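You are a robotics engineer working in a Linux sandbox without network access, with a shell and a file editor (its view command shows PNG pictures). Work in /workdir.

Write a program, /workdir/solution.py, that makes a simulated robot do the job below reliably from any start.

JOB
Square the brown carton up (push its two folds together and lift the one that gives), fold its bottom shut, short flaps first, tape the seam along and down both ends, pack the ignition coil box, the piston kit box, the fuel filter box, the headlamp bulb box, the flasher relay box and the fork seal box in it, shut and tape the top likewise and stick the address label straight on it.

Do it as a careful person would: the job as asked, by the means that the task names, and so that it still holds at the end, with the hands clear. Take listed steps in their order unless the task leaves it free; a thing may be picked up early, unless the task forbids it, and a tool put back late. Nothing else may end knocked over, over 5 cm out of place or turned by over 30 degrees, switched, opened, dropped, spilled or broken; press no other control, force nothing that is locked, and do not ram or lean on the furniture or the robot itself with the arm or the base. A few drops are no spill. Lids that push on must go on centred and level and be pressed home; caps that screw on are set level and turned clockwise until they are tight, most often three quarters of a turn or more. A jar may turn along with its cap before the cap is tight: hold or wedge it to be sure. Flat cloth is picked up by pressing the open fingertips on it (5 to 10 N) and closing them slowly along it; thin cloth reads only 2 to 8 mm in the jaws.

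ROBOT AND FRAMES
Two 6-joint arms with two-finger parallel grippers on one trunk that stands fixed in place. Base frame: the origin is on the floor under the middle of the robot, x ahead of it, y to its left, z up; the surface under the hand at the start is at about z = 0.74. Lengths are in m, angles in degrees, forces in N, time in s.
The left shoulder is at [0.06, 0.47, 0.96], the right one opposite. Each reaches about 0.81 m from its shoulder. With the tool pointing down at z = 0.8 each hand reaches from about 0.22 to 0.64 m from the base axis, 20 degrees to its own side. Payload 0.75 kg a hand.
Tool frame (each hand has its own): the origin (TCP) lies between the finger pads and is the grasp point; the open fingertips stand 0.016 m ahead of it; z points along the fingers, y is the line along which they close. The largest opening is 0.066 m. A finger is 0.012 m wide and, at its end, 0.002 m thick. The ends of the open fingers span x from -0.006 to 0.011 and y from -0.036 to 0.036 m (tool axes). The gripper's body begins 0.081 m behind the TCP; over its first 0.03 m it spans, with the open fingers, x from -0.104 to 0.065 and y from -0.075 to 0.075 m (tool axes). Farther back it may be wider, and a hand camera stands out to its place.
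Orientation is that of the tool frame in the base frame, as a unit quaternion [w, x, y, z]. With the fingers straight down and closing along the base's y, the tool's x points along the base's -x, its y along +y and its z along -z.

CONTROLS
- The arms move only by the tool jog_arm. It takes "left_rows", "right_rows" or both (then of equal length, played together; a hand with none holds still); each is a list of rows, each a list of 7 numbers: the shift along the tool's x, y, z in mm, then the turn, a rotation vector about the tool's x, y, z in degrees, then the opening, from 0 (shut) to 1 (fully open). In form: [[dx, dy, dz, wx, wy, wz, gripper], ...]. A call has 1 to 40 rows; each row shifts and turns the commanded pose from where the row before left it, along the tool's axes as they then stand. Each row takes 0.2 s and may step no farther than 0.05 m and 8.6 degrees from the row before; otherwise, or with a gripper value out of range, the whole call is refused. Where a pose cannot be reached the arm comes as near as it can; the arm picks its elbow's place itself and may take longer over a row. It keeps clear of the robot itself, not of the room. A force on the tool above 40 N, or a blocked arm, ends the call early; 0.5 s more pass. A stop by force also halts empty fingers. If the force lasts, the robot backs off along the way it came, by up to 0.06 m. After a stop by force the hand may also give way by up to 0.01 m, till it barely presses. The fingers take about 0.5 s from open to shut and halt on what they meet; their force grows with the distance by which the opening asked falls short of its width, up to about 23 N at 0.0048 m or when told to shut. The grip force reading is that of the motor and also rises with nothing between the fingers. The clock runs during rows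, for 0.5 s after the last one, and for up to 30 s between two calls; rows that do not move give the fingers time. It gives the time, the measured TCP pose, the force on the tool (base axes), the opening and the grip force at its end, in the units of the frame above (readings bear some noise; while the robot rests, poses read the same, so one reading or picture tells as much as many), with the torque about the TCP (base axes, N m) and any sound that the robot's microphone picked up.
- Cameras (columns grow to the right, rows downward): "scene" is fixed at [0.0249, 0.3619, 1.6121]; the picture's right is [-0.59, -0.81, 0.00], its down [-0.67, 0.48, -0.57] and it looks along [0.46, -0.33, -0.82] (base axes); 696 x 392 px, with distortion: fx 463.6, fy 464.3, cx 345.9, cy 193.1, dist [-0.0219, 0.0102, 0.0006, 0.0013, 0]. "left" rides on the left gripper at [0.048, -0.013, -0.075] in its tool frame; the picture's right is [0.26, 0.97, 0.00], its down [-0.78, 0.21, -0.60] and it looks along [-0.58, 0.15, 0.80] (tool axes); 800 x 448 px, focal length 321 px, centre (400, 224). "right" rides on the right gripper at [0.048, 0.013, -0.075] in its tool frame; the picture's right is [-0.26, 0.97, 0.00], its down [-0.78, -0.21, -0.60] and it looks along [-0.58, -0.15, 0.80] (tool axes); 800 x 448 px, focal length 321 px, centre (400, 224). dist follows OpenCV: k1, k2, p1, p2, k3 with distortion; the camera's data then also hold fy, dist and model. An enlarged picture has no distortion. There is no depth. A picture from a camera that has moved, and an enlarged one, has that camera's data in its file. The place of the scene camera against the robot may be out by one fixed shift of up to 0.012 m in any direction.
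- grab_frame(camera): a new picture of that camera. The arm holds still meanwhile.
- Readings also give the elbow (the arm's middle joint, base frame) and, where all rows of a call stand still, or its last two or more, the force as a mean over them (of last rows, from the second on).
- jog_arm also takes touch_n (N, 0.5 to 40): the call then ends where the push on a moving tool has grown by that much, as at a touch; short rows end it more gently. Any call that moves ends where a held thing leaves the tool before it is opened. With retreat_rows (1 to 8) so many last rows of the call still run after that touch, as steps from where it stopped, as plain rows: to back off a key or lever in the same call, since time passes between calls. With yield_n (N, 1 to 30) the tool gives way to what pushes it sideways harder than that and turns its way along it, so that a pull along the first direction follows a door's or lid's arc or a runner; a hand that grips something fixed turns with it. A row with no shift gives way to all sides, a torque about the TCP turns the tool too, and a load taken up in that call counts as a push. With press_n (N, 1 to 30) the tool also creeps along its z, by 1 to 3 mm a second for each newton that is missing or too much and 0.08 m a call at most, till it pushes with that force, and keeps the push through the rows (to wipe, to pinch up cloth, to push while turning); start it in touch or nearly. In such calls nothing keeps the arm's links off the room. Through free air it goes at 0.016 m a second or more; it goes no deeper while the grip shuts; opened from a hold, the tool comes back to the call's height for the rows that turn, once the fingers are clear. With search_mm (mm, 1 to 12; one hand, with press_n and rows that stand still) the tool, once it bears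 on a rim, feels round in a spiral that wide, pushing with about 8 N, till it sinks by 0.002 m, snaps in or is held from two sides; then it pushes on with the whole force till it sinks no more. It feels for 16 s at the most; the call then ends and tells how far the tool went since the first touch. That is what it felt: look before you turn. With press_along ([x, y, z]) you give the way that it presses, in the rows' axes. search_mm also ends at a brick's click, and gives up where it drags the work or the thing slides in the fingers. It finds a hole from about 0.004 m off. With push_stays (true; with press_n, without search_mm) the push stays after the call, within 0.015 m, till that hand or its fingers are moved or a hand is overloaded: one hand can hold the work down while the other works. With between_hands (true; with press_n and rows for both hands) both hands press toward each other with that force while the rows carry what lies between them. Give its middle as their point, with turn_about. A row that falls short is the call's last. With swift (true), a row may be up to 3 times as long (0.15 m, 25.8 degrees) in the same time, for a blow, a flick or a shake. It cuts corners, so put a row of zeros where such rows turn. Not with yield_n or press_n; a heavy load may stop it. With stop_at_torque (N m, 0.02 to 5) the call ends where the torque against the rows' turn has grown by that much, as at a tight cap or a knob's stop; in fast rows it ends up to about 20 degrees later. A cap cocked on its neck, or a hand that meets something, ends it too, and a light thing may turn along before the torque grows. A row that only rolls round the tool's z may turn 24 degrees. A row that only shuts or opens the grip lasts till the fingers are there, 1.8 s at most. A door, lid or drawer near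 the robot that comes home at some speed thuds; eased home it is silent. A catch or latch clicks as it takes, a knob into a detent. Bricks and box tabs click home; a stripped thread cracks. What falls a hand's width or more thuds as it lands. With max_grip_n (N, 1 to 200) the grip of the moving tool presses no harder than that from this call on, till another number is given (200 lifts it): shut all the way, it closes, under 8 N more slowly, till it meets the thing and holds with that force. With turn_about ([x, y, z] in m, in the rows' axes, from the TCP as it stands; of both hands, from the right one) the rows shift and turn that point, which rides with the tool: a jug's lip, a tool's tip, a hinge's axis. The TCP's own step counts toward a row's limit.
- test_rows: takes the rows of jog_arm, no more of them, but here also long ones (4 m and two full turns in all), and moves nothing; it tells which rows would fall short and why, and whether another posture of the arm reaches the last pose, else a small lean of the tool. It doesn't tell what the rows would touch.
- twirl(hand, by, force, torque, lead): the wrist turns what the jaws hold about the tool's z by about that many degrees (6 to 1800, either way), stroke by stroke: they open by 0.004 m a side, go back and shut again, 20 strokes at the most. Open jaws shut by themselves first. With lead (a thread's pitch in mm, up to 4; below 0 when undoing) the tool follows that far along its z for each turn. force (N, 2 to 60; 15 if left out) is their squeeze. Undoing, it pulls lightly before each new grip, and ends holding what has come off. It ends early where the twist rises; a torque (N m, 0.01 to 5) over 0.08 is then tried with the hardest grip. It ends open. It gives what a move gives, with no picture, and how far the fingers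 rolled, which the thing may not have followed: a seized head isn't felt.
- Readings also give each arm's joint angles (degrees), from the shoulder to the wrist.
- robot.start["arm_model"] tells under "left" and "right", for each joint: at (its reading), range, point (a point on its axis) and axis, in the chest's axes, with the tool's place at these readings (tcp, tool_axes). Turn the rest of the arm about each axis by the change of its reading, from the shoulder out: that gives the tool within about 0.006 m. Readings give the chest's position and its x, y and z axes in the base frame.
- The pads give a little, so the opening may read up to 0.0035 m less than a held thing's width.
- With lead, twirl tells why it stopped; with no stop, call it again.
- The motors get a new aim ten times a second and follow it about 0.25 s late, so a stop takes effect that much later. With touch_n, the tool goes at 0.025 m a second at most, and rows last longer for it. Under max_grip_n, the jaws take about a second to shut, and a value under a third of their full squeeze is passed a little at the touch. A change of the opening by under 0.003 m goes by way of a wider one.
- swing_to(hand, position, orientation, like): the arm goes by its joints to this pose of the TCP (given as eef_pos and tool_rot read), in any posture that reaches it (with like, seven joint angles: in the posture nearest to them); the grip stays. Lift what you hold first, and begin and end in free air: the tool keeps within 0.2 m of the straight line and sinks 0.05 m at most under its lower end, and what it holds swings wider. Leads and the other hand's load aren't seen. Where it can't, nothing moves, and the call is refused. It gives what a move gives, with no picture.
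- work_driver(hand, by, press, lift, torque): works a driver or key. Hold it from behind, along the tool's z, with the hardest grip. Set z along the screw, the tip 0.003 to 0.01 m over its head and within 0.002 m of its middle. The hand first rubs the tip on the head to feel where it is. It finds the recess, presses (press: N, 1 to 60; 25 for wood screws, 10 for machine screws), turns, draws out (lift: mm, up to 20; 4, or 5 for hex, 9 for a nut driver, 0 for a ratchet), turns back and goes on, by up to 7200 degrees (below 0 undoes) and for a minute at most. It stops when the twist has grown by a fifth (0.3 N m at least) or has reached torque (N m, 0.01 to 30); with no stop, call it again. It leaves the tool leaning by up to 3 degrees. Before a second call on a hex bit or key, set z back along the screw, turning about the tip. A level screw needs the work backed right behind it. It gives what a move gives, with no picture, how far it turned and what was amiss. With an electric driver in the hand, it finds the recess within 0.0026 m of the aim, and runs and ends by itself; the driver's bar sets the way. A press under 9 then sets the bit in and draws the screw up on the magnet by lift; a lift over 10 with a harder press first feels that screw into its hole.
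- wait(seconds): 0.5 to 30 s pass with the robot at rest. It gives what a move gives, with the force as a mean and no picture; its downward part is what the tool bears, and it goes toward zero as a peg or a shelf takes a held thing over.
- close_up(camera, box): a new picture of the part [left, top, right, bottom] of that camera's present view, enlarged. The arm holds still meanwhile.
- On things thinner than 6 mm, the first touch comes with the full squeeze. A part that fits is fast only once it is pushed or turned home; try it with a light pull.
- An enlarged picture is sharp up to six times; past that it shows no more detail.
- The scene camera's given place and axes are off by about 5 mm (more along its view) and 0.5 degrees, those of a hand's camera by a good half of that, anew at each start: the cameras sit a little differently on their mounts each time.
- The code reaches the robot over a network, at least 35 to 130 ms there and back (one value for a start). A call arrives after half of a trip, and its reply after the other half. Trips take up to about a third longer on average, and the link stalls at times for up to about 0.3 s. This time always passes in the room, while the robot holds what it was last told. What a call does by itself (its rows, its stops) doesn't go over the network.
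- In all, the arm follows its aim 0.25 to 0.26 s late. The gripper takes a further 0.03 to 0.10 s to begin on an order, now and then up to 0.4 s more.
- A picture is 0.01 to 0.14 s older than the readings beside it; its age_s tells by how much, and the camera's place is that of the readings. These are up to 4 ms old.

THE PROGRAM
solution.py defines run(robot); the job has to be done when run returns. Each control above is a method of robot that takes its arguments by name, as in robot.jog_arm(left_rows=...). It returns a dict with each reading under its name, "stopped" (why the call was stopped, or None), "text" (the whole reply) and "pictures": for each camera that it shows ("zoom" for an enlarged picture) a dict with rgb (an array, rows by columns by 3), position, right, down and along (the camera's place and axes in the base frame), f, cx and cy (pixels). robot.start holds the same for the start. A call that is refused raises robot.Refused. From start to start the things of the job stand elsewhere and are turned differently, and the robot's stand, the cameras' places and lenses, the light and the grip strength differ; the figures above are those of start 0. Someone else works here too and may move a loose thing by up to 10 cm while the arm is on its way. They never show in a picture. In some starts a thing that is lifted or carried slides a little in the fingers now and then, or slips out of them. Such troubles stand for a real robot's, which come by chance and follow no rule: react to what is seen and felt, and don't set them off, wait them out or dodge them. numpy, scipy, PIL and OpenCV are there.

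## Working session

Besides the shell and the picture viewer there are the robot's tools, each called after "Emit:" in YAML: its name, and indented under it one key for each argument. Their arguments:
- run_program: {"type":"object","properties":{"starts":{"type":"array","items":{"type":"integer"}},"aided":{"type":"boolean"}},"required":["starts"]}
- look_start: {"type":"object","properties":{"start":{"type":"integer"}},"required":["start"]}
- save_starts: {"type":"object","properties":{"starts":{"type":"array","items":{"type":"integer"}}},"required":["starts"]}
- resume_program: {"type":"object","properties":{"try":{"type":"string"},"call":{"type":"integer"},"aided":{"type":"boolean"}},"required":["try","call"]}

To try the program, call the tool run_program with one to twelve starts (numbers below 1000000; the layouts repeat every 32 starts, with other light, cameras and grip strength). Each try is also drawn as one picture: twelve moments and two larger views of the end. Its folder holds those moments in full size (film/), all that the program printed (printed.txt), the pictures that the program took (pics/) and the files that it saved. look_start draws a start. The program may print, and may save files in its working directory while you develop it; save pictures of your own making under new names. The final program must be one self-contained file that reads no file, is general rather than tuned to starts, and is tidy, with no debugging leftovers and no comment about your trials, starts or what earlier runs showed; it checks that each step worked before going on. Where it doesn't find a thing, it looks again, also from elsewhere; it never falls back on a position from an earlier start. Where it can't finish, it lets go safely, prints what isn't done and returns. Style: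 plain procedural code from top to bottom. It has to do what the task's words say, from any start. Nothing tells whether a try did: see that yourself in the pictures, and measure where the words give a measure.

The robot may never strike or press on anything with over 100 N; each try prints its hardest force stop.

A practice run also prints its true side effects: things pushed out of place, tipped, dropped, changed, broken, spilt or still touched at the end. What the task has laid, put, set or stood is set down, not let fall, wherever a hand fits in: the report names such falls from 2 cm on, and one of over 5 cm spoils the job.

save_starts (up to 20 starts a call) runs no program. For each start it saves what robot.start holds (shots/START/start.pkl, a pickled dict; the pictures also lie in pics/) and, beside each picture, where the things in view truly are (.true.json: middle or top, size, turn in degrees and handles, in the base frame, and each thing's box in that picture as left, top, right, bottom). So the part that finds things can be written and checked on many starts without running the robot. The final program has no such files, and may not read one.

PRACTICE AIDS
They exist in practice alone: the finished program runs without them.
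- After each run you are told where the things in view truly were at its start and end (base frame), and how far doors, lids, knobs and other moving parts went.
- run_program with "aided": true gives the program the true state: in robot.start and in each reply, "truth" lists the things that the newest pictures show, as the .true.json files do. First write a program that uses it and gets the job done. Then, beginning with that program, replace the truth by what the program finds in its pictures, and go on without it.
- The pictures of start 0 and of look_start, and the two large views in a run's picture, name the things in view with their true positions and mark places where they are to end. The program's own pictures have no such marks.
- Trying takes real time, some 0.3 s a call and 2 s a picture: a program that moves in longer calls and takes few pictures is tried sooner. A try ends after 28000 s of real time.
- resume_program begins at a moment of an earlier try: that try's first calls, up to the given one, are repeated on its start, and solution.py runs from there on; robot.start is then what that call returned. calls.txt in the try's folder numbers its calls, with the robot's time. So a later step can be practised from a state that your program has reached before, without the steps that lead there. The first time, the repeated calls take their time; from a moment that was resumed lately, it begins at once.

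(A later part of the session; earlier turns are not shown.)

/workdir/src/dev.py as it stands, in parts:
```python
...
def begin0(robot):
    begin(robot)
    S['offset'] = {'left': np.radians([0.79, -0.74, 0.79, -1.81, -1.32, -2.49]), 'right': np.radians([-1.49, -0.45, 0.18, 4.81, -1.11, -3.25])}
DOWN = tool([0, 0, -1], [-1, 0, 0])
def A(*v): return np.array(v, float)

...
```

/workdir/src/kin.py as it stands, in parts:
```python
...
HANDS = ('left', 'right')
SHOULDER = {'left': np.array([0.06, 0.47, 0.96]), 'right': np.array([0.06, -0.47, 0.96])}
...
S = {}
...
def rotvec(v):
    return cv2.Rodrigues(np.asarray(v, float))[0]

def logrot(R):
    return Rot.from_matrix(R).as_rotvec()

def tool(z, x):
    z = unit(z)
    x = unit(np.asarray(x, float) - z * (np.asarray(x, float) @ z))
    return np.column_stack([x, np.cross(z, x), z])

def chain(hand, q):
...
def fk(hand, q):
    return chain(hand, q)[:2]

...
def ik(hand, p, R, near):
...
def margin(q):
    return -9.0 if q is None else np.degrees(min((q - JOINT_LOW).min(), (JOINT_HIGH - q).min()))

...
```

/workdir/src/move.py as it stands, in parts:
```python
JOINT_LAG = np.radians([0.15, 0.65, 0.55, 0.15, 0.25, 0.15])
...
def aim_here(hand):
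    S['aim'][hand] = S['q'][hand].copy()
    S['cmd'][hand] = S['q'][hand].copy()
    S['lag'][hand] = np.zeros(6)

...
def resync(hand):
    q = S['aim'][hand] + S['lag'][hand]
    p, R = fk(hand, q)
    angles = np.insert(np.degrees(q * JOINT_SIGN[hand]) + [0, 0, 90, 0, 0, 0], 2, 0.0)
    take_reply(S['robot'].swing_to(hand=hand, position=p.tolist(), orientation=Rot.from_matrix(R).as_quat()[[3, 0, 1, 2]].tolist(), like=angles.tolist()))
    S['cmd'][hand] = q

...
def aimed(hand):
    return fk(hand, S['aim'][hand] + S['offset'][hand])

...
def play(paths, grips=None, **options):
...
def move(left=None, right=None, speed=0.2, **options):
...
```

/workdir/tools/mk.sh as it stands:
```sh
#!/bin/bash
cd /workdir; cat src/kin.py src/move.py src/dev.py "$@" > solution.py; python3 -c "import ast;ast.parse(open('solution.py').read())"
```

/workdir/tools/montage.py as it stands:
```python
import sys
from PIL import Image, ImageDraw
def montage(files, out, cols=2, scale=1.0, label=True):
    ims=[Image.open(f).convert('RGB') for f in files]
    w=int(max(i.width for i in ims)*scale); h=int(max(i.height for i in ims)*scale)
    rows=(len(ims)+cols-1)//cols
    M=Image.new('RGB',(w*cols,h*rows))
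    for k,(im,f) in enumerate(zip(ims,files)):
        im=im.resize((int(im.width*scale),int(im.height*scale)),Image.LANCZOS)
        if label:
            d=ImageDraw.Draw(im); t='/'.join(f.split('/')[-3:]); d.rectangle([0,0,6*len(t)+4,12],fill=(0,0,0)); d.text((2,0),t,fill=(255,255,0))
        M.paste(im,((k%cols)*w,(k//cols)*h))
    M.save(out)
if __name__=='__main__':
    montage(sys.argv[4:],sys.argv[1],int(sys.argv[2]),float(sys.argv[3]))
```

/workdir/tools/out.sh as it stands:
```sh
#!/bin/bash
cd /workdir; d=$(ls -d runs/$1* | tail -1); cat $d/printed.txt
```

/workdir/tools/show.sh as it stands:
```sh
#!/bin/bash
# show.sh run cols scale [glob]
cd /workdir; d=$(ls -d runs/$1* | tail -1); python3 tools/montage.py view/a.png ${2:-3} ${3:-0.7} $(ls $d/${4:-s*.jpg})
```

Emit:
run_program:
  starts: [0]
  aided: true

```text
start 0: the program ran to its end; ended at 46 s after 34 calls; force stops 0; side effects: none; picture: runs/008_start0/film.png
truly, at the start (base frame, m): brown carton middle [0.494, 0.052, 0.742], turned -93.0 degrees; ignition coil box middle [0.557, 0.345, 0.764], turned -90.0 degrees; brown carton inside top [0.45, 0.055, 0.818], turned -93.0 degrees; piston kit box middle [0.37, 0.365, 0.765], turned -88.0 degrees; fuel filter box middle [0.462, 0.358, 0.762], turned -95.0 degrees; headlamp bulb box middle [0.458, 0.248, 0.763], turned -89.0 degrees; flasher relay box middle [0.552, 0.235, 0.763], turned -96.0 degrees; fork seal box middle [0.366, 0.259, 0.756], turned -94.0 degrees; address label middle [0.454, -0.464, 0.815], turned -107.0 degrees; brown carton back bottom flap middle [0.396, -0.092, 0.751], turned to 0.0 degrees (shut 90.0, open 0.0); order tray middle [0.46, 0.303, 0.746], turned -92.0 degrees; brown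 carton front bottom flap middle [0.405, 0.057, 0.742], turned to 0.0 degrees (shut 90.0, open 0.0); brown carton left bottom flap middle [0.411, 0.092, 0.748], turned to 0.0 degrees (shut 90.0, open 0.0); new pad pin middle [0.537, 0.508, 0.766], turned 35.0 degrees; brown carton back wall middle [0.485, -0.098, 0.751], turned to 178.0 degrees (shut 90.0, open 0.0); brown carton left wall middle [0.496, 0.087, 0.748], turned to 2.0 degrees (shut 90.0, open 0.0)
truly, at the end (base frame, m): brown carton middle [0.37, -0.011, 0.742], turned -86.0 degrees; ignition coil box middle [0.557, 0.345, 0.764], turned -90.0 degrees; brown carton inside top [0.326, -0.014, 0.818], turned -86.0 degrees; piston kit box middle [0.37, 0.365, 0.765], turned -88.0 degrees; fuel filter box middle [0.462, 0.358, 0.762], turned -95.0 degrees; headlamp bulb box middle [0.458, 0.248, 0.763], turned -89.0 degrees; flasher relay box middle [0.552, 0.235, 0.763], turned -96.0 degrees; fork seal box middle [0.366, 0.259, 0.756], turned -94.0 degrees; address label middle [0.454, -0.464, 0.815], turned -107.0 degrees; brown carton left wall middle [0.368, 0.024, 0.748], turned to 2.0 degrees (shut 90.0, open 0.0); brown carton left top flap middle [0.453, 0.03, 0.748], turned to 0.0 degrees (shut 90.0, open 0.0); brown carton left bottom flap middle [0.283, 0.018, 0.748], turned to 0.0 degrees (shut 90.0, open 0.0); brown carton front top flap middle [0.459, -0.005, 0.742], turned to 0.0 degrees (shut 90.0, open 0.0); brown carton front bottom flap middle [0.282, -0.017, 0.742], turned to 0.1 degrees (shut 90.0, open 0.0); brown carton back wall middle [0.38, -0.161, 0.751], turned to 178.0 degrees (shut 90.0, open 0.0); order tray middle [0.46, 0.303, 0.746], turned -92.0 degrees
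truly, parts that move: brown carton back bottom flap turns from 90 (shut) to 0 (open) degrees: 0 at the start, 0 to 0 on the way, 0 at the end; brown carton front bottom flap turns from 90 (shut) to 0 (open) degrees: 0 at the start, 0 to 0.1 on the way, 0.1 at the end; brown carton left bottom flap turns from 90 (shut) to 0 (open) degrees: 0 at the start, 0 to 0 on the way, 0 at the end; brown carton back wall turns from 90 (shut) to 0 (open) degrees: 178 at the start, 178 to 178 on the way, 178 at the end; brown carton left wall turns from 90 (shut) to 0 (open) degrees: 2 at the start, 2 to 2 on the way, 2 at the end; brown carton left top flap turns from 90 (shut) to 0 (open) degrees: 0 at the start, 0 to 0 on the way, 0 at the end; brown carton back top flap turns from 90 (shut) to 0 (open) degrees: 0 at the start, 0 to 0 on the way, 0 at the end; brown carton front top flap turns from 90 (shut) to 0 (open) degrees: 0 at the start, 0 to 0 on the way, 0 at the end
.5, 0.5, 1.1] w0.0660
22 settled l p[0.389 0.175 0.776] e[-0.4 -0.5  0.1] F[-0.9, 0.0, -1.7] w0.0662 r p[ 0.365 -0.197  0.785] e[-1.6 -2.2 -1.7] F[3.6, 2.3, -2.2] w0.0660
24 stopped stopped in row 5 (left hand): the force on the tool changed by as much as was asked; the commanded pose now li
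24 touch l l p[0.389 0.176 0.758] e[0. 0. 0.] F[0.4, -1.6, 3.1] w0.0655
26 stopped stopped in row 4 (right hand): the force on the tool changed by as much as was asked; the commanded pose now l
26 touch r r p[ 0.36  -0.201  0.768] e[0. 0. 0.] F[2.1, 0.2, 0.3] w0.0653
tip [ 0.355 -0.227  0.742]
27 low l p[0.388 0.176 0.758] e[-1.9  1.3  0.5] F[0.9, -1.0, 0.1] w0.0659 r p[ 0.362 -0.199  0.768] e[-4.5 -4.4 -0.4] F[-6.3, -5.8, 5.6] w0.0660
29 push l p[0.39  0.173 0.759] e[1.1 8.6 0.6] F[-5.2, 6.7, 6.1] w0.0659 r p[ 0.366 -0.194  0.767] e[ -1.1 -14.9  -1. ] F[-8.0, -13.6, 13.1] w0.0660
29    carton ([0.381, 0.052, 0.742], -94.0, 0) {'lw': 2.0, 'bw': 178.0, 'lbf': 0.0, 'ltf': 0.0, 'bbf': 0.0, 'btf': 0.0}
30 arc 10 l p[0.391 0.171 0.758] e[1.8 8.1 0.2] F[-3.1, 5.9, 4.9] w0.0660 r p[ 0.362 -0.181  0.79 ] e[-5.7 -4.1 -2.6] F[3.0, 2.3, -3.1] w0.0660
30    carton ([0.381, 0.052, 0.742], -94.0, 0) {'lw': 2.0, 'bw': 178.0, 'lbf': 0.0, 'ltf': 0.0, 'bbf': 0.0, 'btf': 0.0}
33 arc 30 l p[0.388 0.162 0.759] e[-0.  10.3 -1.2] F[1.0, 2.8, 3.1] w0.0653 r p[ 0.362 -0.179  0.839] e[-5.5 -2.8 -2.1] F[3.6, 2.1, -2.6] w0.0660
33    carton ([0.381, 0.048, 0.742], -93.0, 0) {'lw': 2.0, 'lbf': 0.0, 'ltf': 0.0, 'bw': 178.0, 'bbf': 0.0, 'fbf': 0.1, 'ftf': 0.0}
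35 arc 60 l p[0.382 0.125 0.764] e[-3.9  3.4 -2.3] F[2.4, -1.2, 0.4] w0.0658 r p[ 0.364 -0.169  0.893] e[-4.5 -3.  -4. ] F[2.9, 1.0, -1.5] w0.0660
35    carton ([0.37, 0.006, 0.742], -87.0, 0) {'lw': 2.0, 'ltf': 0.0, 'lbf': 0.0, 'ftf': 0.0, 'bw': 178.0, 'fbf': 0.1, 'bbf': 0.0}
37 arc 90 l p[0.38  0.081 0.772] e[-2.8  3.5 -2.7] F[-0.4, 0.0, 1.9] w0.0658 r p[ 0.366 -0.154  0.916] e[-3.4 -2.6 -2.4] F[0.0, 0.6, 1.9] w0.0660
37    carton ([0.37, -0.011, 0.742], -86.0, 0) {'lw': 2.0, 'ltf': 0.0, 'lbf': 0.0, 'ftf': 0.0, 'fbf': 0.1, 'bw': 178.0, 'bbf': 0.0}
40 release l p[0.38  0.081 0.772] e[-2.9  3.4 -2.8] F[-0.6, 0.6, 3.0] w0.0658 r p[ 0.36  -0.214  0.975] e[-1.6 -0.5 -0.5] F[-0.5, 0.2, -3.4] w0.0660
40    carton ([0.37, -0.011, 0.742], -86.0, 0) {'lw': 2.0, 'ltf': 0.0, 'lbf': 0.0, 'ftf': 0.0, 'fbf': 0.1, 'bw': 178.0, 'bbf': 0.0}
46    carton ([0.37, -0.011, 0.742], -86.0, 0) {'lw': 2.0, 'ltf': 0.0, 'lbf': 0.0, 'ftf': 0.0, 'fbf': 0.1, 'bw': 178.0}
```

```bash
cd /workdir; tools/show.sh 008 3 0.66; tools/out.sh 008 | head -28
```

```text
2 above l p[0.492 0.102 0.813] e[-1.3  0.2 -3.4] F[-2.8, 4.0, -0.6] w0.0661 r p[ 0.48  -0.149  0.815] e[-0.3 -1.5 -0.7] F[-0.2, 0.4, 1.4] w0.0659
      cmd-q [-0.06  0.33 -0.6   0.08 -0.27 -0.33] lag [-0.15  0.65 -0.55  0.15 -0.25 -0.15]
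      cmd-q [-0.03 -0.36 -0.19 -0.29 -0.13  0.07] lag [-0.15  0.65 -0.55  0.15 -0.25 -0.15]
      cmd-q [ 0.13  0.69  0.22 -0.73  0.19  0.65] lag [-0.15  0.65  0.55 -0.15 -0.25  0.15]
      cmd-q [ 0.04 -0.27 -0.02  0.04  0.06 -0.08] lag [-0.15  0.65  0.55 -0.15 -0.25  0.15]
4 synced l p[0.494 0.102 0.808] e[-0.1  0.  -7.8] F[-0.2, 0.3, 1.3] w0.0661 r p[ 0.478 -0.153  0.805] e[ -2.4  -4.8 -11.1] F[0.9, 0.9, 1.3] w0.0659
      cmd-q [-0.06 -0.08  0.19  0.13 -0.52  0.05] lag [-0.15  0.65  0.55  0.15 -0.25 -0.15]
6 stopped stopped in row 2 (left hand): the force on the tool changed by as much as was asked; the commanded pose now li
6 touch l p[0.49  0.105 0.771] e[0. 0. 0.] F[-1.3, 0.7, 4.2] w0.0658
      cmd-q [-0.01 -0.15  0.3  -0.13 -0.43  0.15] lag [-0.01 -0.15  0.3  -0.13 -0.25  0.15]
      cmd-q [ 0.06  0.16  0.53 -0.19 -0.34  0.13] lag [-0.15  0.65  0.55 -0.15 -0.25  0.15]
8 stopped stopped in row 3 (right hand): the force on the tool changed by as much as was asked; the commanded pose now l
8 touch r p[ 0.481 -0.151  0.772] e[0. 0. 0.] F[-0.2, -1.0, 3.8] w0.0654
      cmd-q [ 0.1  -0.34  0.57  0.14  0.24 -0.04] lag [ 0.1  -0.34  0.55  0.14  0.24 -0.04]
9 pressed l p[0.491 0.105 0.771] e[0.1 0.  2.8] F[-3.1, 3.4, 6.9] w0.0658 r p[ 0.483 -0.15   0.772] e[1.6 0.5 3.2] F[-3.0, -3.0, 8.4] w0.0660
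12 slid l p[0.371 0.108 0.771] e[5.1 2.9 2.6] F[4.5, -4.7, 0.1] w0.0662 r p[ 0.363 -0.15   0.771] e[6.3 0.7 2.6] F[4.5, 3.4, 2.0] w0.0659
13 up l p[0.365 0.107 0.867] e[-0.5  1.8 -2.1] F[0.0, 0.6, -2.4] w0.0662 r p[ 0.357 -0.149  0.867] e[ 0.6  1.7 -1.3] F[-1.1, 0.1, -2.0] w0.0660
      cmd-q [-0.09 -0.79 -0.79 -0.54  0.14  0.72] lag [-0.15 -0.65 -0.55 -0.15  0.25  0.15]
      cmd-q [-0.11 -0.82 -0.62  0.07  0.24  0.12] lag [-0.15 -0.65 -0.55 -0.15  0.25  0.15]
      cmd-q [-0.04 -0.81 -0.51  0.66  0.5  -0.75] lag [ 0.15 -0.65 -0.55  0.15  0.25 -0.15]
      cmd-q [-0.02 -0.76 -0.52 -0.17  0.05  0.01] lag [ 0.15 -0.65 -0.55  0.15  0.25 -0.15]
15    carton ([0.381, 0.052, 0.742], -94.0, 0) {'lw': 2.0, 'bw': 178.0, 'lbf': 0.0, 'bbf': 0.0, 'fbf': 0.1, 'ltf': 0.0, 'btf': 0.0}
18 above l p[0.387 0.178 0.848] e[-2.5  2.9 -8. ] F[-3.5, 2.0, 0.1] w0.0662 r p[ 0.363 -0.198  0.859] e[-3.  -2.9 -7.1] F[2.7, 1.0, 0.0] w0.0660
20 near l p[0.385 0.181 0.768] e[-4.8  5.5 -7.8] F[0.4, -0.6, 1.6] w0.0662 r p[ 0.361 -0.199  0.78 ] e[-5.6 -4.4 -6.1] F[0.5, 0.5, 1.1] w0.0660
22 settled l p[0.389 0.175 0.776] e[-0.4 -0.5  0.1] F[-0.9, 0.0, -1.7] w0.0662 r p[ 0.365 -0.197  0.785] e[-1.6 -2.2 -1.7] F[3.6, 2.3, -2.2] w0.0660
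24 stopped stopped in row 5 (left hand): the force on the tool changed by as much as was asked; the commanded pose now li
24 touch l l p[0.389 0.176 0.758] e[0. 0. 0.] F[0.4, -1.6, 3.1] w0.0655
26 stopped stopped in row 4 (right hand): the force on the tool changed by as much as was asked; the commanded pose now l
```

View /workdir/view/a.png

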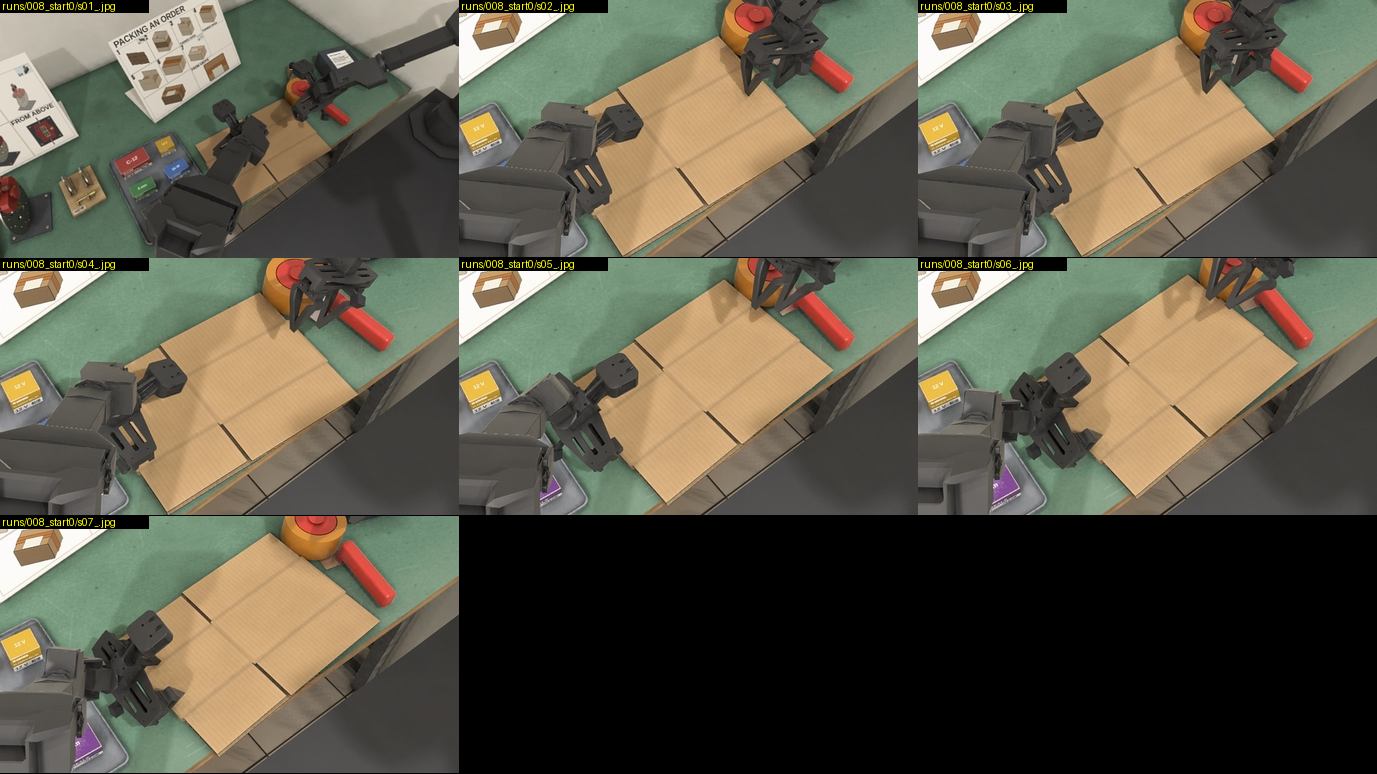

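```bash
cd /workdir; cat > exp/e3.py <<'E'

def run(robot):
    begin0(robot)
    rng = np.random.default_rng(3); log = []
    JOINT_LAG[:] = 1e-6
    for centre, z in ((A(0.38, 0.17, 0.87), [0, -0.2, -1]), (A(0.42, 0.12, 0.95), [0.3, -1, -0.6]), (A(0.3, 0.4, 0.9), [0, 0, -1])):
        C = {'left': (centre, tool(z, [-1, 0, 0])), 'right': (centre * [1, -1, 1], tool(A(*z) * [1, -1, 1], [-1, 0, 0]))}
        move(**C)
        for h in HANDS:
            resync(h); aim_here(h)
        log.append(('sync', dict(S['q'])))
        for k in range(36):
            g = {}
            for h in HANDS:
                p, R = aimed(h); s = rng.choice([0.002, 0.006, 0.02])
                g[h] = (p + rng.normal(0, s, 3) + 0.2 * (C[h][0] - p) * s / 0.02, R @ rotvec(rng.normal(0, s * 2, 3) + 0.2 * logrot(R.T @ C[h][1]) * s / 0.02))
            sp = rng.choice([0.03, 0.2])
            move(**g, speed=sp)
            log.append((sp, dict(S['q']), dict(S['cmd']), {h: S['reply'][h + '_force'] for h in HANDS}))
    pickle.dump(log, open('lag.pkl', 'wb'))
E
tools/mk.sh exp/e3.py
```

```text
(no output)
```

Emit:
run_program:
  starts: [0,3]
  aided: true

```text
start 0: the program ran to its end; ended at 143 s after 117 calls; force stops 0; side effects: none; picture: runs/009_start0/film.png
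truly, at the start (base frame, m): brown carton middle [0.494, 0.052, 0.742], turned -93.0 degrees; ignition coil box middle [0.557, 0.345, 0.764], turned -90.0 degrees; brown carton inside top [0.45, 0.055, 0.818], turned -93.0 degrees; piston kit box middle [0.37, 0.365, 0.765], turned -88.0 degrees; fuel filter box middle [0.462, 0.358, 0.762], turned -95.0 degrees; headlamp bulb box middle [0.458, 0.248, 0.763], turned -89.0 degrees; flasher relay box middle [0.552, 0.235, 0.763], turned -96.0 degrees; fork seal box middle [0.366, 0.259, 0.756], turned -94.0 degrees; address label middle [0.454, -0.464, 0.815], turned -107.0 degrees; brown carton back bottom flap middle [0.396, -0.092, 0.751], turned to 0.0 degrees (shut 90.0, open 0.0); order tray middle [0.46, 0.303, 0.746], turned -92.0 degrees; brown carton front bottom flap middle [0.405, 0.057, 0.742], turned to 0.0 degrees (shut 90.0, open 0.0); brown carton left bottom flap middle [0.411, 0.092, 0.748], turned to 0.0 degrees (shut 90.0, open 0.0); new pad pin middle [0.537, 0.508, 0.766], turned 35.0 degrees; brown carton back wall middle [0.485, -0.098, 0.751], turned to 178.0 degrees (shut 90.0, open 0.0); brown carton left wall middle [0.496, 0.087, 0.748], turned to 2.0 degrees (shut 90.0, open 0.0)
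truly, at the end (base frame, m): brown carton middle [0.494, 0.052, 0.742], turned -93.0 degrees; ignition coil box middle [0.557, 0.345, 0.764], turned -90.0 degrees; brown carton inside top [0.45, 0.055, 0.818], turned -93.0 degrees; piston kit box middle [0.37, 0.365, 0.765], turned -88.0 degrees; fuel filter box middle [0.462, 0.358, 0.762], turned -95.0 degrees; headlamp bulb box middle [0.458, 0.248, 0.763], turned -89.0 degrees; flasher relay box middle [0.552, 0.235, 0.763], turned -96.0 degrees; fork seal box middle [0.366, 0.259, 0.756], turned -94.0 degrees; address label middle [0.454, -0.464, 0.815], turned -107.0 degrees; label feeder middle [0.479, -0.471, 0.777], turned -107.0 degrees; red tape gun middle [0.425, -0.278, 0.769], turned 3.0 degrees; order tray middle [0.46, 0.303, 0.746], turned -92.0 degrees; new pad pin middle [0.537, 0.508, 0.766], turned 35.0 degrees; pad holder middle [0.575, 0.51, 0.753], turned -90.0 degrees; new brake pad middle [0.6, 0.485, 0.783], turned -90.0 degrees; rusty pad pin middle [0.583, 0.654, 0.921], turned -105.0 degrees
truly, parts that move: brown carton back bottom flap turns from 90 (shut) to 0 (open) degrees: 0 at the start, 0 to 0 on the way, 0 at the end; brown carton front bottom flap turns from 90 (shut) to 0 (open) degrees: 0 at the start, 0 to 0 on the way, 0 at the end; brown carton left bottom flap turns from 90 (shut) to 0 (open) degrees: 0 at the start, 0 to 0 on the way, 0 at the end; brown carton back wall turns from 90 (shut) to 0 (open) degrees: 178 at the start, 178 to 178 on the way, 178 at the end; brown carton left wall turns from 90 (shut) to 0 (open) degrees: 2 at the start, 2 to 2 on the way, 2 at the end; brown carton back top flap turns from 90 (shut) to 0 (open) degrees: 0 at the start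, 0 to 0 on the way, 0 at the end; brown carton left top flap turns from 90 (shut) to 0 (open) degrees: 0 at the start, 0 to 0 on the way, 0 at the end; brown carton front top flap turns from 90 (shut) to 0 (open) degrees: 0 at the start, 0 to 0 on the way, 0 at the end

start 3: the program ran to its end; ended at 136 s after 117 calls; force stops 0; side effects: none; picture: runs/009_start3/film.png
truly, at the start (base frame, m): brown carton middle [0.426, 0.034, 0.742], turned -91.0 degrees; ignition coil box middle [0.537, 0.35, 0.764], turned -94.0 degrees; brown carton inside top [0.382, 0.035, 0.818], turned -91.0 degrees; piston kit box middle [0.353, 0.382, 0.765], turned -92.0 degrees; fuel filter box middle [0.444, 0.37, 0.762], turned -99.0 degrees; headlamp bulb box middle [0.433, 0.26, 0.763], turned -93.0 degrees; flasher relay box middle [0.526, 0.241, 0.763], turned -100.0 degrees; fork seal box middle [0.342, 0.276, 0.756], turned -98.0 degrees; address label middle [0.415, -0.481, 0.815], turned -84.0 degrees; brown carton back bottom flap middle [0.334, -0.113, 0.751], turned to 0.0 degrees (shut 90.0, open 0.0); brown carton right bottom flap middle [0.337, -0.149, 0.744], turned to -0.0 degrees (shut 90.0, open 0.0); brown carton front bottom flap middle [0.338, 0.036, 0.742], turned to 0.0 degrees (shut 90.0, open 0.0); brown carton left bottom flap middle [0.342, 0.071, 0.748], turned to 0.0 degrees (shut 90.0, open 0.0); brown carton back wall middle [0.423, -0.116, 0.751], turned to 178.0 degrees (shut 90.0, open 0.0); order tray middle [0.438, 0.315, 0.746], turned -96.0 degrees; new pad pin middle [0.537, 0.508, 0.766], turned 35.0 degrees
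truly, at the end (base frame, m): brown carton middle [0.426, 0.034, 0.742], turned -91.0 degrees; ignition coil box middle [0.537, 0.35, 0.764], turned -94.0 degrees; brown carton inside top [0.382, 0.035, 0.818], turned -91.0 degrees; piston kit box middle [0.353, 0.382, 0.765], turned -92.0 degrees; fuel filter box middle [0.444, 0.37, 0.762], turned -99.0 degrees; headlamp bulb box middle [0.433, 0.26, 0.763], turned -93.0 degrees; flasher relay box middle [0.526, 0.241, 0.763], turned -100.0 degrees; fork seal box middle [0.342, 0.276, 0.756], turned -98.0 degrees; address label middle [0.415, -0.481, 0.815], turned -84.0 degrees; label feeder middle [0.441, -0.478, 0.777], turned -84.0 degrees; red tape gun middle [0.424, -0.328, 0.769], turned 0.0 degrees; order tray middle [0.438, 0.315, 0.746], turned -96.0 degrees; new pad pin middle [0.537, 0.508, 0.766], turned 35.0 degrees; brown carton right bottom flap middle [0.337, -0.149, 0.744], turned to -0.0 degrees (shut 90.0, open 0.0); pad holder middle [0.575, 0.51, 0.753], turned -90.0 degrees; new brake pad middle [0.6, 0.485, 0.783], turned -90.0 degrees
truly, parts that move: brown carton back bottom flap turns from 90 (shut) to 0 (open) degrees: 0 at the start, 0 to 0 on the way, 0 at the end; brown carton right bottom flap turns from 90 (shut) to 0 (open) degrees: -0 at the start, -0 to -0 on the way, -0 at the end; brown carton front bottom flap turns from 90 (shut) to 0 (open) degrees: 0 at the start, 0 to 0 on the way, 0 at the end; brown carton left bottom flap turns from 90 (shut) to 0 (open) degrees: 0 at the start, 0 to 0 on the way, 0 at the end; brown carton back wall turns from 90 (shut) to 0 (open) degrees: 178 at the start, 178 to 178 on the way, 178 at the end; brown carton left wall turns from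 90 (shut) to 0 (open) degrees: 2 at the start, 2 to 2 on the way, 2 at the end; brown carton back top flap turns from 90 (shut) to 0 (open) degrees: 0 at the start, 0 to 0 on the way, 0 at the end; brown carton left top flap turns from 90 (shut) to 0 (open) degrees: 0 at the start, 0 to 0 on the way, 0 at the end
```

```bash
cd /workdir; cat > tools/lag3.py <<'E'
import sys; sys.path.insert(0,'src')
from kin import *
from scipy.optimize import least_squares
np.set_printoptions(precision=2,suppress=True,linewidth=200)
img=np.full((6*150,4*400,3),255,np.uint8)
for a,run in enumerate(['009_start0','009_start3']):
  L=pickle.load(open(f'runs/{run}/lag.pkl','rb'))
  for b,h in enumerate(HANDS):
    for seg in range(3):
        l=L[seg*37:(seg+1)*37]
        q=np.degrees([e[1][h] for e in l]); c=np.degrees([l[0][1][h]]+[e[2][h] for e in l[1:]])
        out=[]
        for j in range(6):
            res=lambda x: q[1:,j]-(c[1:,j]-np.clip(c[1:,j]-q[:-1,j],x[1]-x[0],x[1]+x[0]))
            s=least_squares(res,[0.3,0],loss='soft_l1',f_scale=0.1); out.append([*s.x,np.sqrt(np.mean(s.fun**2))])
            for k in range(1,37):
                x=int(400*(2*a+b)+200+np.clip(c[k,j]-q[k-1,j],-4,4)*48); y=int(150*j+75-(c[k,j]-q[k,j])*60)
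                cv2.circle(img,(x,y),2,[(255,0,0),(0,150,0),(0,0,255)][seg],-1 if l[k][0]>0.1 else 1)
            cv2.line(img,(0,150*j+75),(1600,150*j+75),(180,180,180))
        o=np.array(out).T; print(run,h,seg,'d',o[0],'b',o[1],'rms',o[2])
cv2.imwrite('view/a.png',img)
E
python3 tools/lag3.py
```

```text
009_start0 left 0 d [0.13 0.7  0.48 0.19 0.17 0.16] b [ 0.2  -0.79  0.01  0.    0.03  0.11] rms [0.07 0.11 0.15 0.15 0.17 0.21]
009_start0 left 1 d [0.17 0.75 0.52 0.36 0.27 0.3 ] b [-0.29  0.44 -0.52  0.17 -0.11 -0.14] rms [0.09 0.12 0.13 0.31 0.19 0.36]
009_start0 left 2 d [0.14 0.45 0.43 0.13 0.23 0.13] b [ 0.17 -0.5  -0.08 -0.19  0.09  0.26] rms [0.17 0.11 0.09 0.13 0.12 0.26]
009_start0 right 0 d [0.12 0.81 0.52 0.29 0.13 0.27] b [-0.08 -0.45 -0.58 -0.01  0.    0.02] rms [0.12 0.09 0.14 0.21 0.17 0.25]
009_start0 right 1 d [0.09 0.64 0.54 0.43 0.16 0.35] b [ 0.22 -0.27 -0.52 -0.2  -0.08  0.26] rms [0.09 0.13 0.17 0.35 0.17 0.36]
009_start0 right 2 d [0.16 0.48 0.54 0.26 0.24 0.26] b [-0.03 -0.01 -0.58  0.   -0.18  0.05] rms [0.13 0.15 0.13 0.14 0.21 0.22]
009_start3 left 0 d [0.13 0.67 0.46 0.26 0.26 0.27] b [-0.1  -0.68 -0.42 -0.01 -0.08  0.19] rms [0.1  0.15 0.23 0.14 0.23 0.21]
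009_start3 left 1 d [0.14 0.74 0.37 0.3  0.26 0.19] b [ 0.07  0.26 -0.47 -0.19  0.34 -0.2 ] rms [0.1  0.11 0.16 0.35 0.21 0.35]
009_start3 left 2 d [0.17 0.42 0.43 0.2  0.32 0.13] b [ 0.18 -0.54 -0.27 -0.25 -0.17  0.18] rms [0.16 0.15 0.2  0.14 0.23 0.24]
009_start3 right 0 d [0.1  0.81 0.36 0.19 0.31 0.25] b [-0.14 -1.04 -0.07  0.1  -0.08 -0.08] rms [0.12 0.11 0.25 0.13 0.22 0.19]
009_start3 right 1 d [0.14 0.7  0.52 0.39 0.35 0.24] b [ 0.09  0.34 -0.43  0.16 -0.05 -0.43] rms [0.13 0.13 0.16 0.4  0.16 0.41]
009_start3 right 2 d [0.13 0.6  0.51 0.31 0.25 0.2 ] b [ 0.03 -0.45 -0.23  0.29  0.16 -0.16] rms [0.17 0.23 0.23 0.13 0.21 0.25]
```

View /workdir/view/a.png

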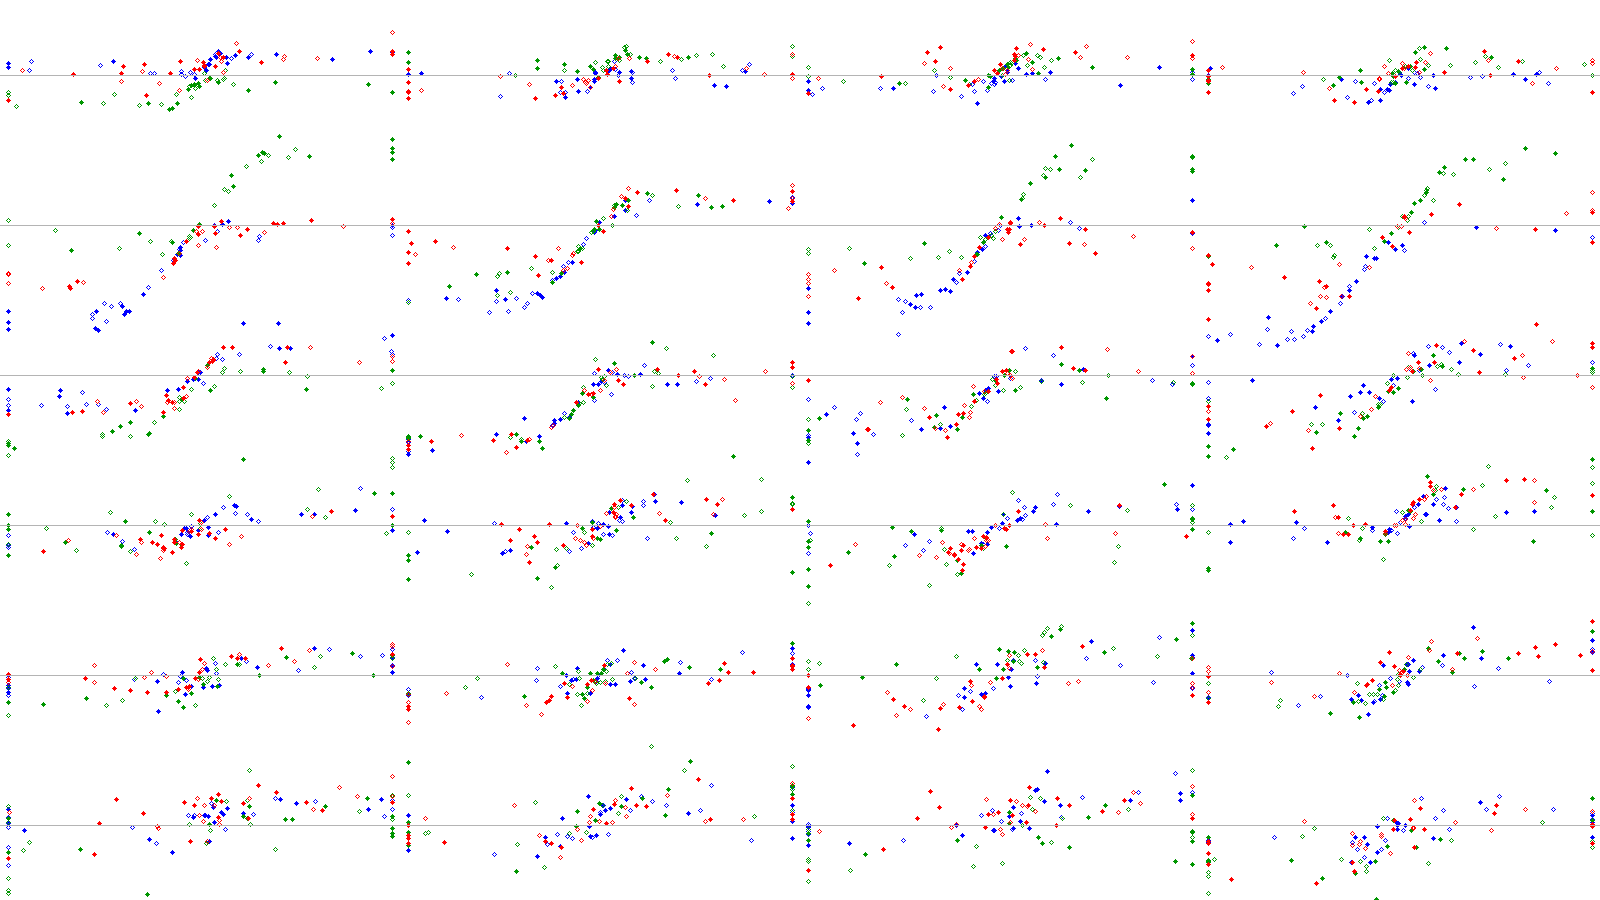

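```bash
cd /workdir; cat > tools/lag4.py <<'E'
import sys; sys.path.insert(0,'src')
from kin import *
from scipy.optimize import least_squares
np.set_printoptions(precision=2,suppress=True,linewidth=200)
A=lambda *v:np.array(v,float)
OFF={'left': np.radians([0.79, -0.74, 0.79, -1.81, -1.32, -2.49]), 'right': np.radians([-1.49, -0.45, 0.18, 4.81, -1.11, -3.25])}
Cs=((A(0.38, 0.17, 0.87), [0, -0.2, -1]), (A(0.42, 0.12, 0.95), [0.3, -1, -0.6]), (A(0.3, 0.4, 0.9), [0, 0, -1]))
for a,run in enumerate(['009_start0','009_start3']):
  L=pickle.load(open(f'runs/{run}/lag.pkl','rb'))
  for b,h in enumerate(HANDS):
    for seg in range(3):
        l=L[seg*37:(seg+1)*37]; m=A(1,1 if b==0 else -1,1)
        q0=l[0][1][h]; qg=ik(h,Cs[seg][0]*m,tool(A(*Cs[seg][1])*m,[-1,0,0]),q0)-OFF[h]
        (pg,Rg),(pm,Rm)=fk(h,qg),fk(h,q0)
        def fix(qc):
            p,R=fk(h,qc); return ik(h,pg+Rg@Rm.T@(p-pm),Rg@Rm.T@R,qc)
        q=np.degrees([e[1][h] for e in l]); c=np.degrees([qg]+[fix(e[2][h]) for e in l[1:]])
        out=[]
        for j in range(6):
            res=lambda x: q[1:,j]-(c[1:,j]-np.clip(c[1:,j]-q[:-1,j],x[1]-x[0],x[1]+x[0]))
            s=least_squares(res,[0.3,0],loss='soft_l1',f_scale=0.1); out.append([*s.x,np.sqrt(np.mean(s.fun**2))])
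        o=np.array(out).T; w=chain(h,q0)[2][3]-SHOULDER[h]; print(run,h,seg,'given-meas',np.degrees(qg-q0),'d',o[0],'b',o[1],'r %.2f %.2f'%(np.hypot(*w[:2]),np.hypot(*(pm-SHOULDER[h])[:2])))
E
python3 tools/lag4.py
```

```text
009_start0 left 0 given-meas [-0.12 -0.26 -0.29 -0.15 -0.06  0.1 ] d [0.13 0.7  0.49 0.19 0.16 0.16] b [ 0.09 -1.06 -0.25 -0.1  -0.05  0.2 ] r 0.42 0.43
009_start0 left 1 given-meas [ 0.23 -1.28 -0.04 -0.39  0.18  0.33] d [0.17 0.75 0.52 0.36 0.24 0.26] b [-0.09 -0.86 -0.55 -0.2  -0.06  0.26] r 0.37 0.50
009_start0 left 2 given-meas [-0.24  0.05 -0.38  0.22 -0.07 -0.33] d [0.14 0.43 0.44 0.15 0.24 0.14] b [-0.1  -0.46 -0.44 -0.03  0.02 -0.05] r 0.25 0.25
009_start0 right 0 given-meas [-0.01 -0.6   0.01  0.1   0.1  -0.16] d [0.12 0.81 0.52 0.25 0.13 0.25] b [-0.08 -1.04 -0.56  0.06  0.08 -0.1 ] r 0.42 0.43
009_start0 right 1 given-meas [-0.18 -0.48 -0.18  0.11  0.16 -0.1 ] d [0.1  0.63 0.54 0.42 0.19 0.33] b [ 0.02 -0.74 -0.67  0.02  0.08  0.05] r 0.36 0.49
009_start0 right 2 given-meas [ 0.15 -0.45  0.13 -0.01  0.1   0.01] d [0.17 0.48 0.55 0.26 0.24 0.23] b [ 0.1  -0.45 -0.44  0.01 -0.09  0.03] r 0.25 0.25
009_start3 left 0 given-meas [ 0.09 -0.39  0.14 -0.22 -0.11  0.03] d [0.13 0.67 0.46 0.26 0.25 0.26] b [-0.02 -1.06 -0.29 -0.19 -0.19  0.18] r 0.42 0.44
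009_start3 left 1 given-meas [-0.04 -1.22 -0.13 -0.02 -0.09  0.29] d [0.14 0.74 0.38 0.32 0.26 0.21] b [-0.01 -0.95 -0.58 -0.14  0.13  0.09] r 0.37 0.50
009_start3 left 2 given-meas [-0.21 -0.08 -0.11  0.08  0.23 -0.11] d [0.17 0.41 0.41 0.2  0.32 0.13] b [-0.04 -0.62 -0.39 -0.17  0.05  0.06] r 0.25 0.25
009_start3 right 0 given-meas [ 0.06 -0.16 -0.24  0.08  0.07 -0.09] d [0.1  0.81 0.36 0.19 0.3  0.25] b [-0.07 -1.2  -0.33  0.18  0.01 -0.16] r 0.41 0.43
009_start3 right 1 given-meas [-0.05 -1.07 -0.09  0.01  0.09  0.43] d [0.15 0.69 0.51 0.35 0.33 0.23] b [ 0.01 -0.71 -0.56  0.22  0.06 -0.09] r 0.36 0.49
009_start3 right 2 given-meas [ 0.06 -0.   -0.19 -0.35 -0.28  0.3 ] d [0.12 0.62 0.52 0.3  0.25 0.21] b [ 0.11 -0.48 -0.45 -0.   -0.08  0.09] r 0.25 0.25
```

```bash
cd /workdir; cat > exp/e4.py <<'E'

def run(robot):
    begin0(robot)
    rng = np.random.default_rng(3); log = []
    JOINT_LAG[:] = 1e-6
    move(left=(A(0.35, 0.35, 1.0), DOWN), right=(A(0.35, -0.35, 1.0), DOWN))
    for h in HANDS: resync(h)
    for k in range(110):
        paths = {}
        for h in HANDS:
            s = np.sign(SHOULDER[h][1])
            while True:
                q = S['aim'][h] + rng.choice([-1, 1], 6) * np.radians(rng.uniform(3, 1, 6) * [4, 4, 5, 9, 8, 9])
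                p, R = fk(h, q)
                if margin(q) > 3 and 0.22 < p[0] < 0.52 and 0.11 < s * p[1] < 0.45 and 0.89 < p[2] < 1.15 and R[2, 2] < 0.1 and q[4] > 0.25 and p[2] + R[2, 2] * -0.1 > 0.97: break
            paths[h] = [S['aim'][h] + (q - S['aim'][h]) * (i + 1) / 5 for i in range(5)]
        prev = dict(S['aim'])
        ok = play(paths)
        log.append((ok, prev, dict(S['q']), dict(S['cmd']), {h: S['reply'][h + '_force'] for h in HANDS}))
    pickle.dump(log, open('lag.pkl', 'wb'))
E
tools/mk.sh exp/e4.py
```

```text
(no output)
```

Emit:
run_program:
  starts: [0,3]
  aided: true

```text
start 0: the program crashed; ended at 4 s after 3 calls; force stops 0; side effects: none; picture: runs/010_start0/film.png
truly, at the start (base frame, m): brown carton middle [0.494, 0.052, 0.742], turned -93.0 degrees; ignition coil box middle [0.557, 0.345, 0.764], turned -90.0 degrees; brown carton inside top [0.45, 0.055, 0.818], turned -93.0 degrees; piston kit box middle [0.37, 0.365, 0.765], turned -88.0 degrees; fuel filter box middle [0.462, 0.358, 0.762], turned -95.0 degrees; headlamp bulb box middle [0.458, 0.248, 0.763], turned -89.0 degrees; flasher relay box middle [0.552, 0.235, 0.763], turned -96.0 degrees; fork seal box middle [0.366, 0.259, 0.756], turned -94.0 degrees; address label middle [0.454, -0.464, 0.815], turned -107.0 degrees; brown carton back bottom flap middle [0.396, -0.092, 0.751], turned to 0.0 degrees (shut 90.0, open 0.0); order tray middle [0.46, 0.303, 0.746], turned -92.0 degrees; brown carton front bottom flap middle [0.405, 0.057, 0.742], turned to 0.0 degrees (shut 90.0, open 0.0); brown carton left bottom flap middle [0.411, 0.092, 0.748], turned to 0.0 degrees (shut 90.0, open 0.0); new pad pin middle [0.537, 0.508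, 0.766], turned 35.0 degrees; brown carton back wall middle [0.485, -0.098, 0.751], turned to 178.0 degrees (shut 90.0, open 0.0); brown carton left wall middle [0.496, 0.087, 0.748], turned to 2.0 degrees (shut 90.0, open 0.0)
truly, at the end (base frame, m): brown carton middle [0.494, 0.052, 0.742], turned -93.0 degrees; ignition coil box middle [0.557, 0.345, 0.764], turned -90.0 degrees; brown carton inside top [0.45, 0.055, 0.818], turned -93.0 degrees; piston kit box middle [0.37, 0.365, 0.765], turned -88.0 degrees; fuel filter box middle [0.462, 0.358, 0.762], turned -95.0 degrees; headlamp bulb box middle [0.458, 0.248, 0.763], turned -89.0 degrees; flasher relay box middle [0.552, 0.235, 0.763], turned -96.0 degrees; fork seal box middle [0.366, 0.259, 0.756], turned -94.0 degrees; address label middle [0.454, -0.464, 0.815], turned -107.0 degrees; red tape gun middle [0.425, -0.278, 0.769], turned 3.0 degrees; order tray middle [0.46, 0.303, 0.746], turned -92.0 degrees; label feeder middle [0.479, -0.471, 0.777], turned -107.0 degrees; new pad pin middle [0.537, 0.508, 0.766], turned 35.0 degrees; brown carton right bottom flap middle [0.398, -0.128, 0.744], turned to -0.0 degrees (shut 90.0, open 0.0); new brake pad middle [0.6, 0.485, 0.783], turned -90.0 degrees; brown carton back bottom flap middle [0.396, -0.092, 0.751], turned to 0.0 degrees (shut 90.0, open 0.0)
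truly, parts that move: brown carton back bottom flap turns from 90 (shut) to 0 (open) degrees: 0 at the start, 0 to 0 on the way, 0 at the end; brown carton front bottom flap turns from 90 (shut) to 0 (open) degrees: 0 at the start, 0 to 0 on the way, 0 at the end; brown carton left bottom flap turns from 90 (shut) to 0 (open) degrees: 0 at the start, 0 to 0 on the way, 0 at the end; brown carton back wall turns from 90 (shut) to 0 (open) degrees: 178 at the start, 178 to 178 on the way, 178 at the end; brown carton left wall turns from 90 (shut) to 0 (open) degrees: 2 at the start, 2 to 2 on the way, 2 at the end; brown carton right bottom flap turns from 90 (shut) to 0 (open) degrees: -0 at the start, -0 to -0 on the way, -0 at the end
Traceback (most recent call last):
  File "solution.py", line 298, in run
    q = S['aim'][h] + rng.choice([-1, 1], 6) * np.radians(rng.uniform(3, 1, 6) * [4, 4, 5, 9, 8, 9])
                                                          ~~~~~~~~~~~^^^^^^^^^
  File "numpy/random/_generator.pyx", line 1098, in numpy.random._generator.Generator.uniform
  File "numpy/random/_common.pyx", line 635, in numpy.random._common.cont
  File "numpy/random/_common.pyx", line 433, in numpy.random._common.check_constraint
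ValueError: high - low < 0

start 3: the program crashed; ended at 4 s after 3 calls; force stops 0; side effects: none; picture: runs/010_start3/film.png
truly, at the start (base frame, m): brown carton middle [0.426, 0.034, 0.742], turned -91.0 degrees; ignition coil box middle [0.537, 0.35, 0.764], turned -94.0 degrees; brown carton inside top [0.382, 0.035, 0.818], turned -91.0 degrees; piston kit box middle [0.353, 0.382, 0.765], turned -92.0 degrees; fuel filter box middle [0.444, 0.37, 0.762], turned -99.0 degrees; headlamp bulb box middle [0.433, 0.26, 0.763], turned -93.0 degrees; flasher relay box middle [0.526, 0.241, 0.763], turned -100.0 degrees; fork seal box middle [0.342, 0.276, 0.756], turned -98.0 degrees; address label middle [0.415, -0.481, 0.815], turned -84.0 degrees; brown carton back bottom flap middle [0.334, -0.113, 0.751], turned to 0.0 degrees (shut 90.0, open 0.0); brown carton right bottom flap middle [0.337, -0.149, 0.744], turned to -0.0 degrees (shut 90.0, open 0.0); brown carton front bottom flap middle [0.338, 0.036, 0.742], turned to 0.0 degrees (shut 90.0, open 0.0); brown carton left bottom flap middle [0.342, 0.071, 0.748], turned to 0.0 degrees (shut 90.0, open 0.0); brown carton back wall middle [0.423, -0.116, 0.751], turned to 178.0 degrees (shut 90.0, open 0.0); order tray middle [0.438, 0.315, 0.746], turned -96.0 degrees; new pad pin middle [0.537, 0.508, 0.766], turned 35.0 degrees
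truly, at the end (base frame, m): brown carton middle [0.426, 0.034, 0.742], turned -91.0 degrees; ignition coil box middle [0.537, 0.35, 0.764], turned -94.0 degrees; brown carton inside top [0.382, 0.035, 0.818], turned -91.0 degrees; piston kit box middle [0.353, 0.382, 0.765], turned -92.0 degrees; fuel filter box middle [0.444, 0.37, 0.762], turned -99.0 degrees; headlamp bulb box middle [0.433, 0.26, 0.763], turned -93.0 degrees; flasher relay box middle [0.526, 0.241, 0.763], turned -100.0 degrees; fork seal box middle [0.342, 0.276, 0.756], turned -98.0 degrees; address label middle [0.415, -0.481, 0.815], turned -84.0 degrees; red tape gun middle [0.424, -0.328, 0.769], turned 0.0 degrees; label feeder middle [0.441, -0.478, 0.777], turned -84.0 degrees; order tray middle [0.438, 0.315, 0.746], turned -96.0 degrees; brown carton right bottom flap middle [0.337, -0.149, 0.744], turned to -0.0 degrees (shut 90.0, open 0.0); new pad pin middle [0.537, 0.508, 0.766], turned 35.0 degrees; brown carton right wall middle [0.422, -0.151, 0.744], turned to 2.0 degrees (shut 90.0, open 0.0); brown carton back bottom flap middle [0.334, -0.113, 0.751], turned to 0.0 degrees (shut 90.0, open 0.0)
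truly, parts that move: brown carton back bottom flap turns from 90 (shut) to 0 (open) degrees: 0 at the start, 0 to 0 on the way, 0 at the end; brown carton right bottom flap turns from 90 (shut) to 0 (open) degrees: -0 at the start, -0 to -0 on the way, -0 at the end; brown carton front bottom flap turns from 90 (shut) to 0 (open) degrees: 0 at the start, 0 to 0 on the way, 0 at the end; brown carton left bottom flap turns from 90 (shut) to 0 (open) degrees: 0 at the start, 0 to 0 on the way, 0 at the end; brown carton back wall turns from 90 (shut) to 0 (open) degrees: 178 at the start, 178 to 178 on the way, 178 at the end; brown carton right wall turns from 90 (shut) to 0 (open) degrees: 2 at the start, 2 to 2 on the way, 2 at the end
Traceback (most recent call last):
  File "solution.py", line 298, in run
    q = S['aim'][h] + rng.choice([-1, 1], 6) * np.radians(rng.uniform(3, 1, 6) * [4, 4, 5, 9, 8, 9])
                                                          ~~~~~~~~~~~^^^^^^^^^
  File "numpy/random/_generator.pyx", line 1098, in numpy.random._generator.Generator.uniform
  File "numpy/random/_common.pyx", line 635, in numpy.random._common.cont
  File "numpy/random/_common.pyx", line 433, in numpy.random._common.check_constraint
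ValueError: high - low < 0
```

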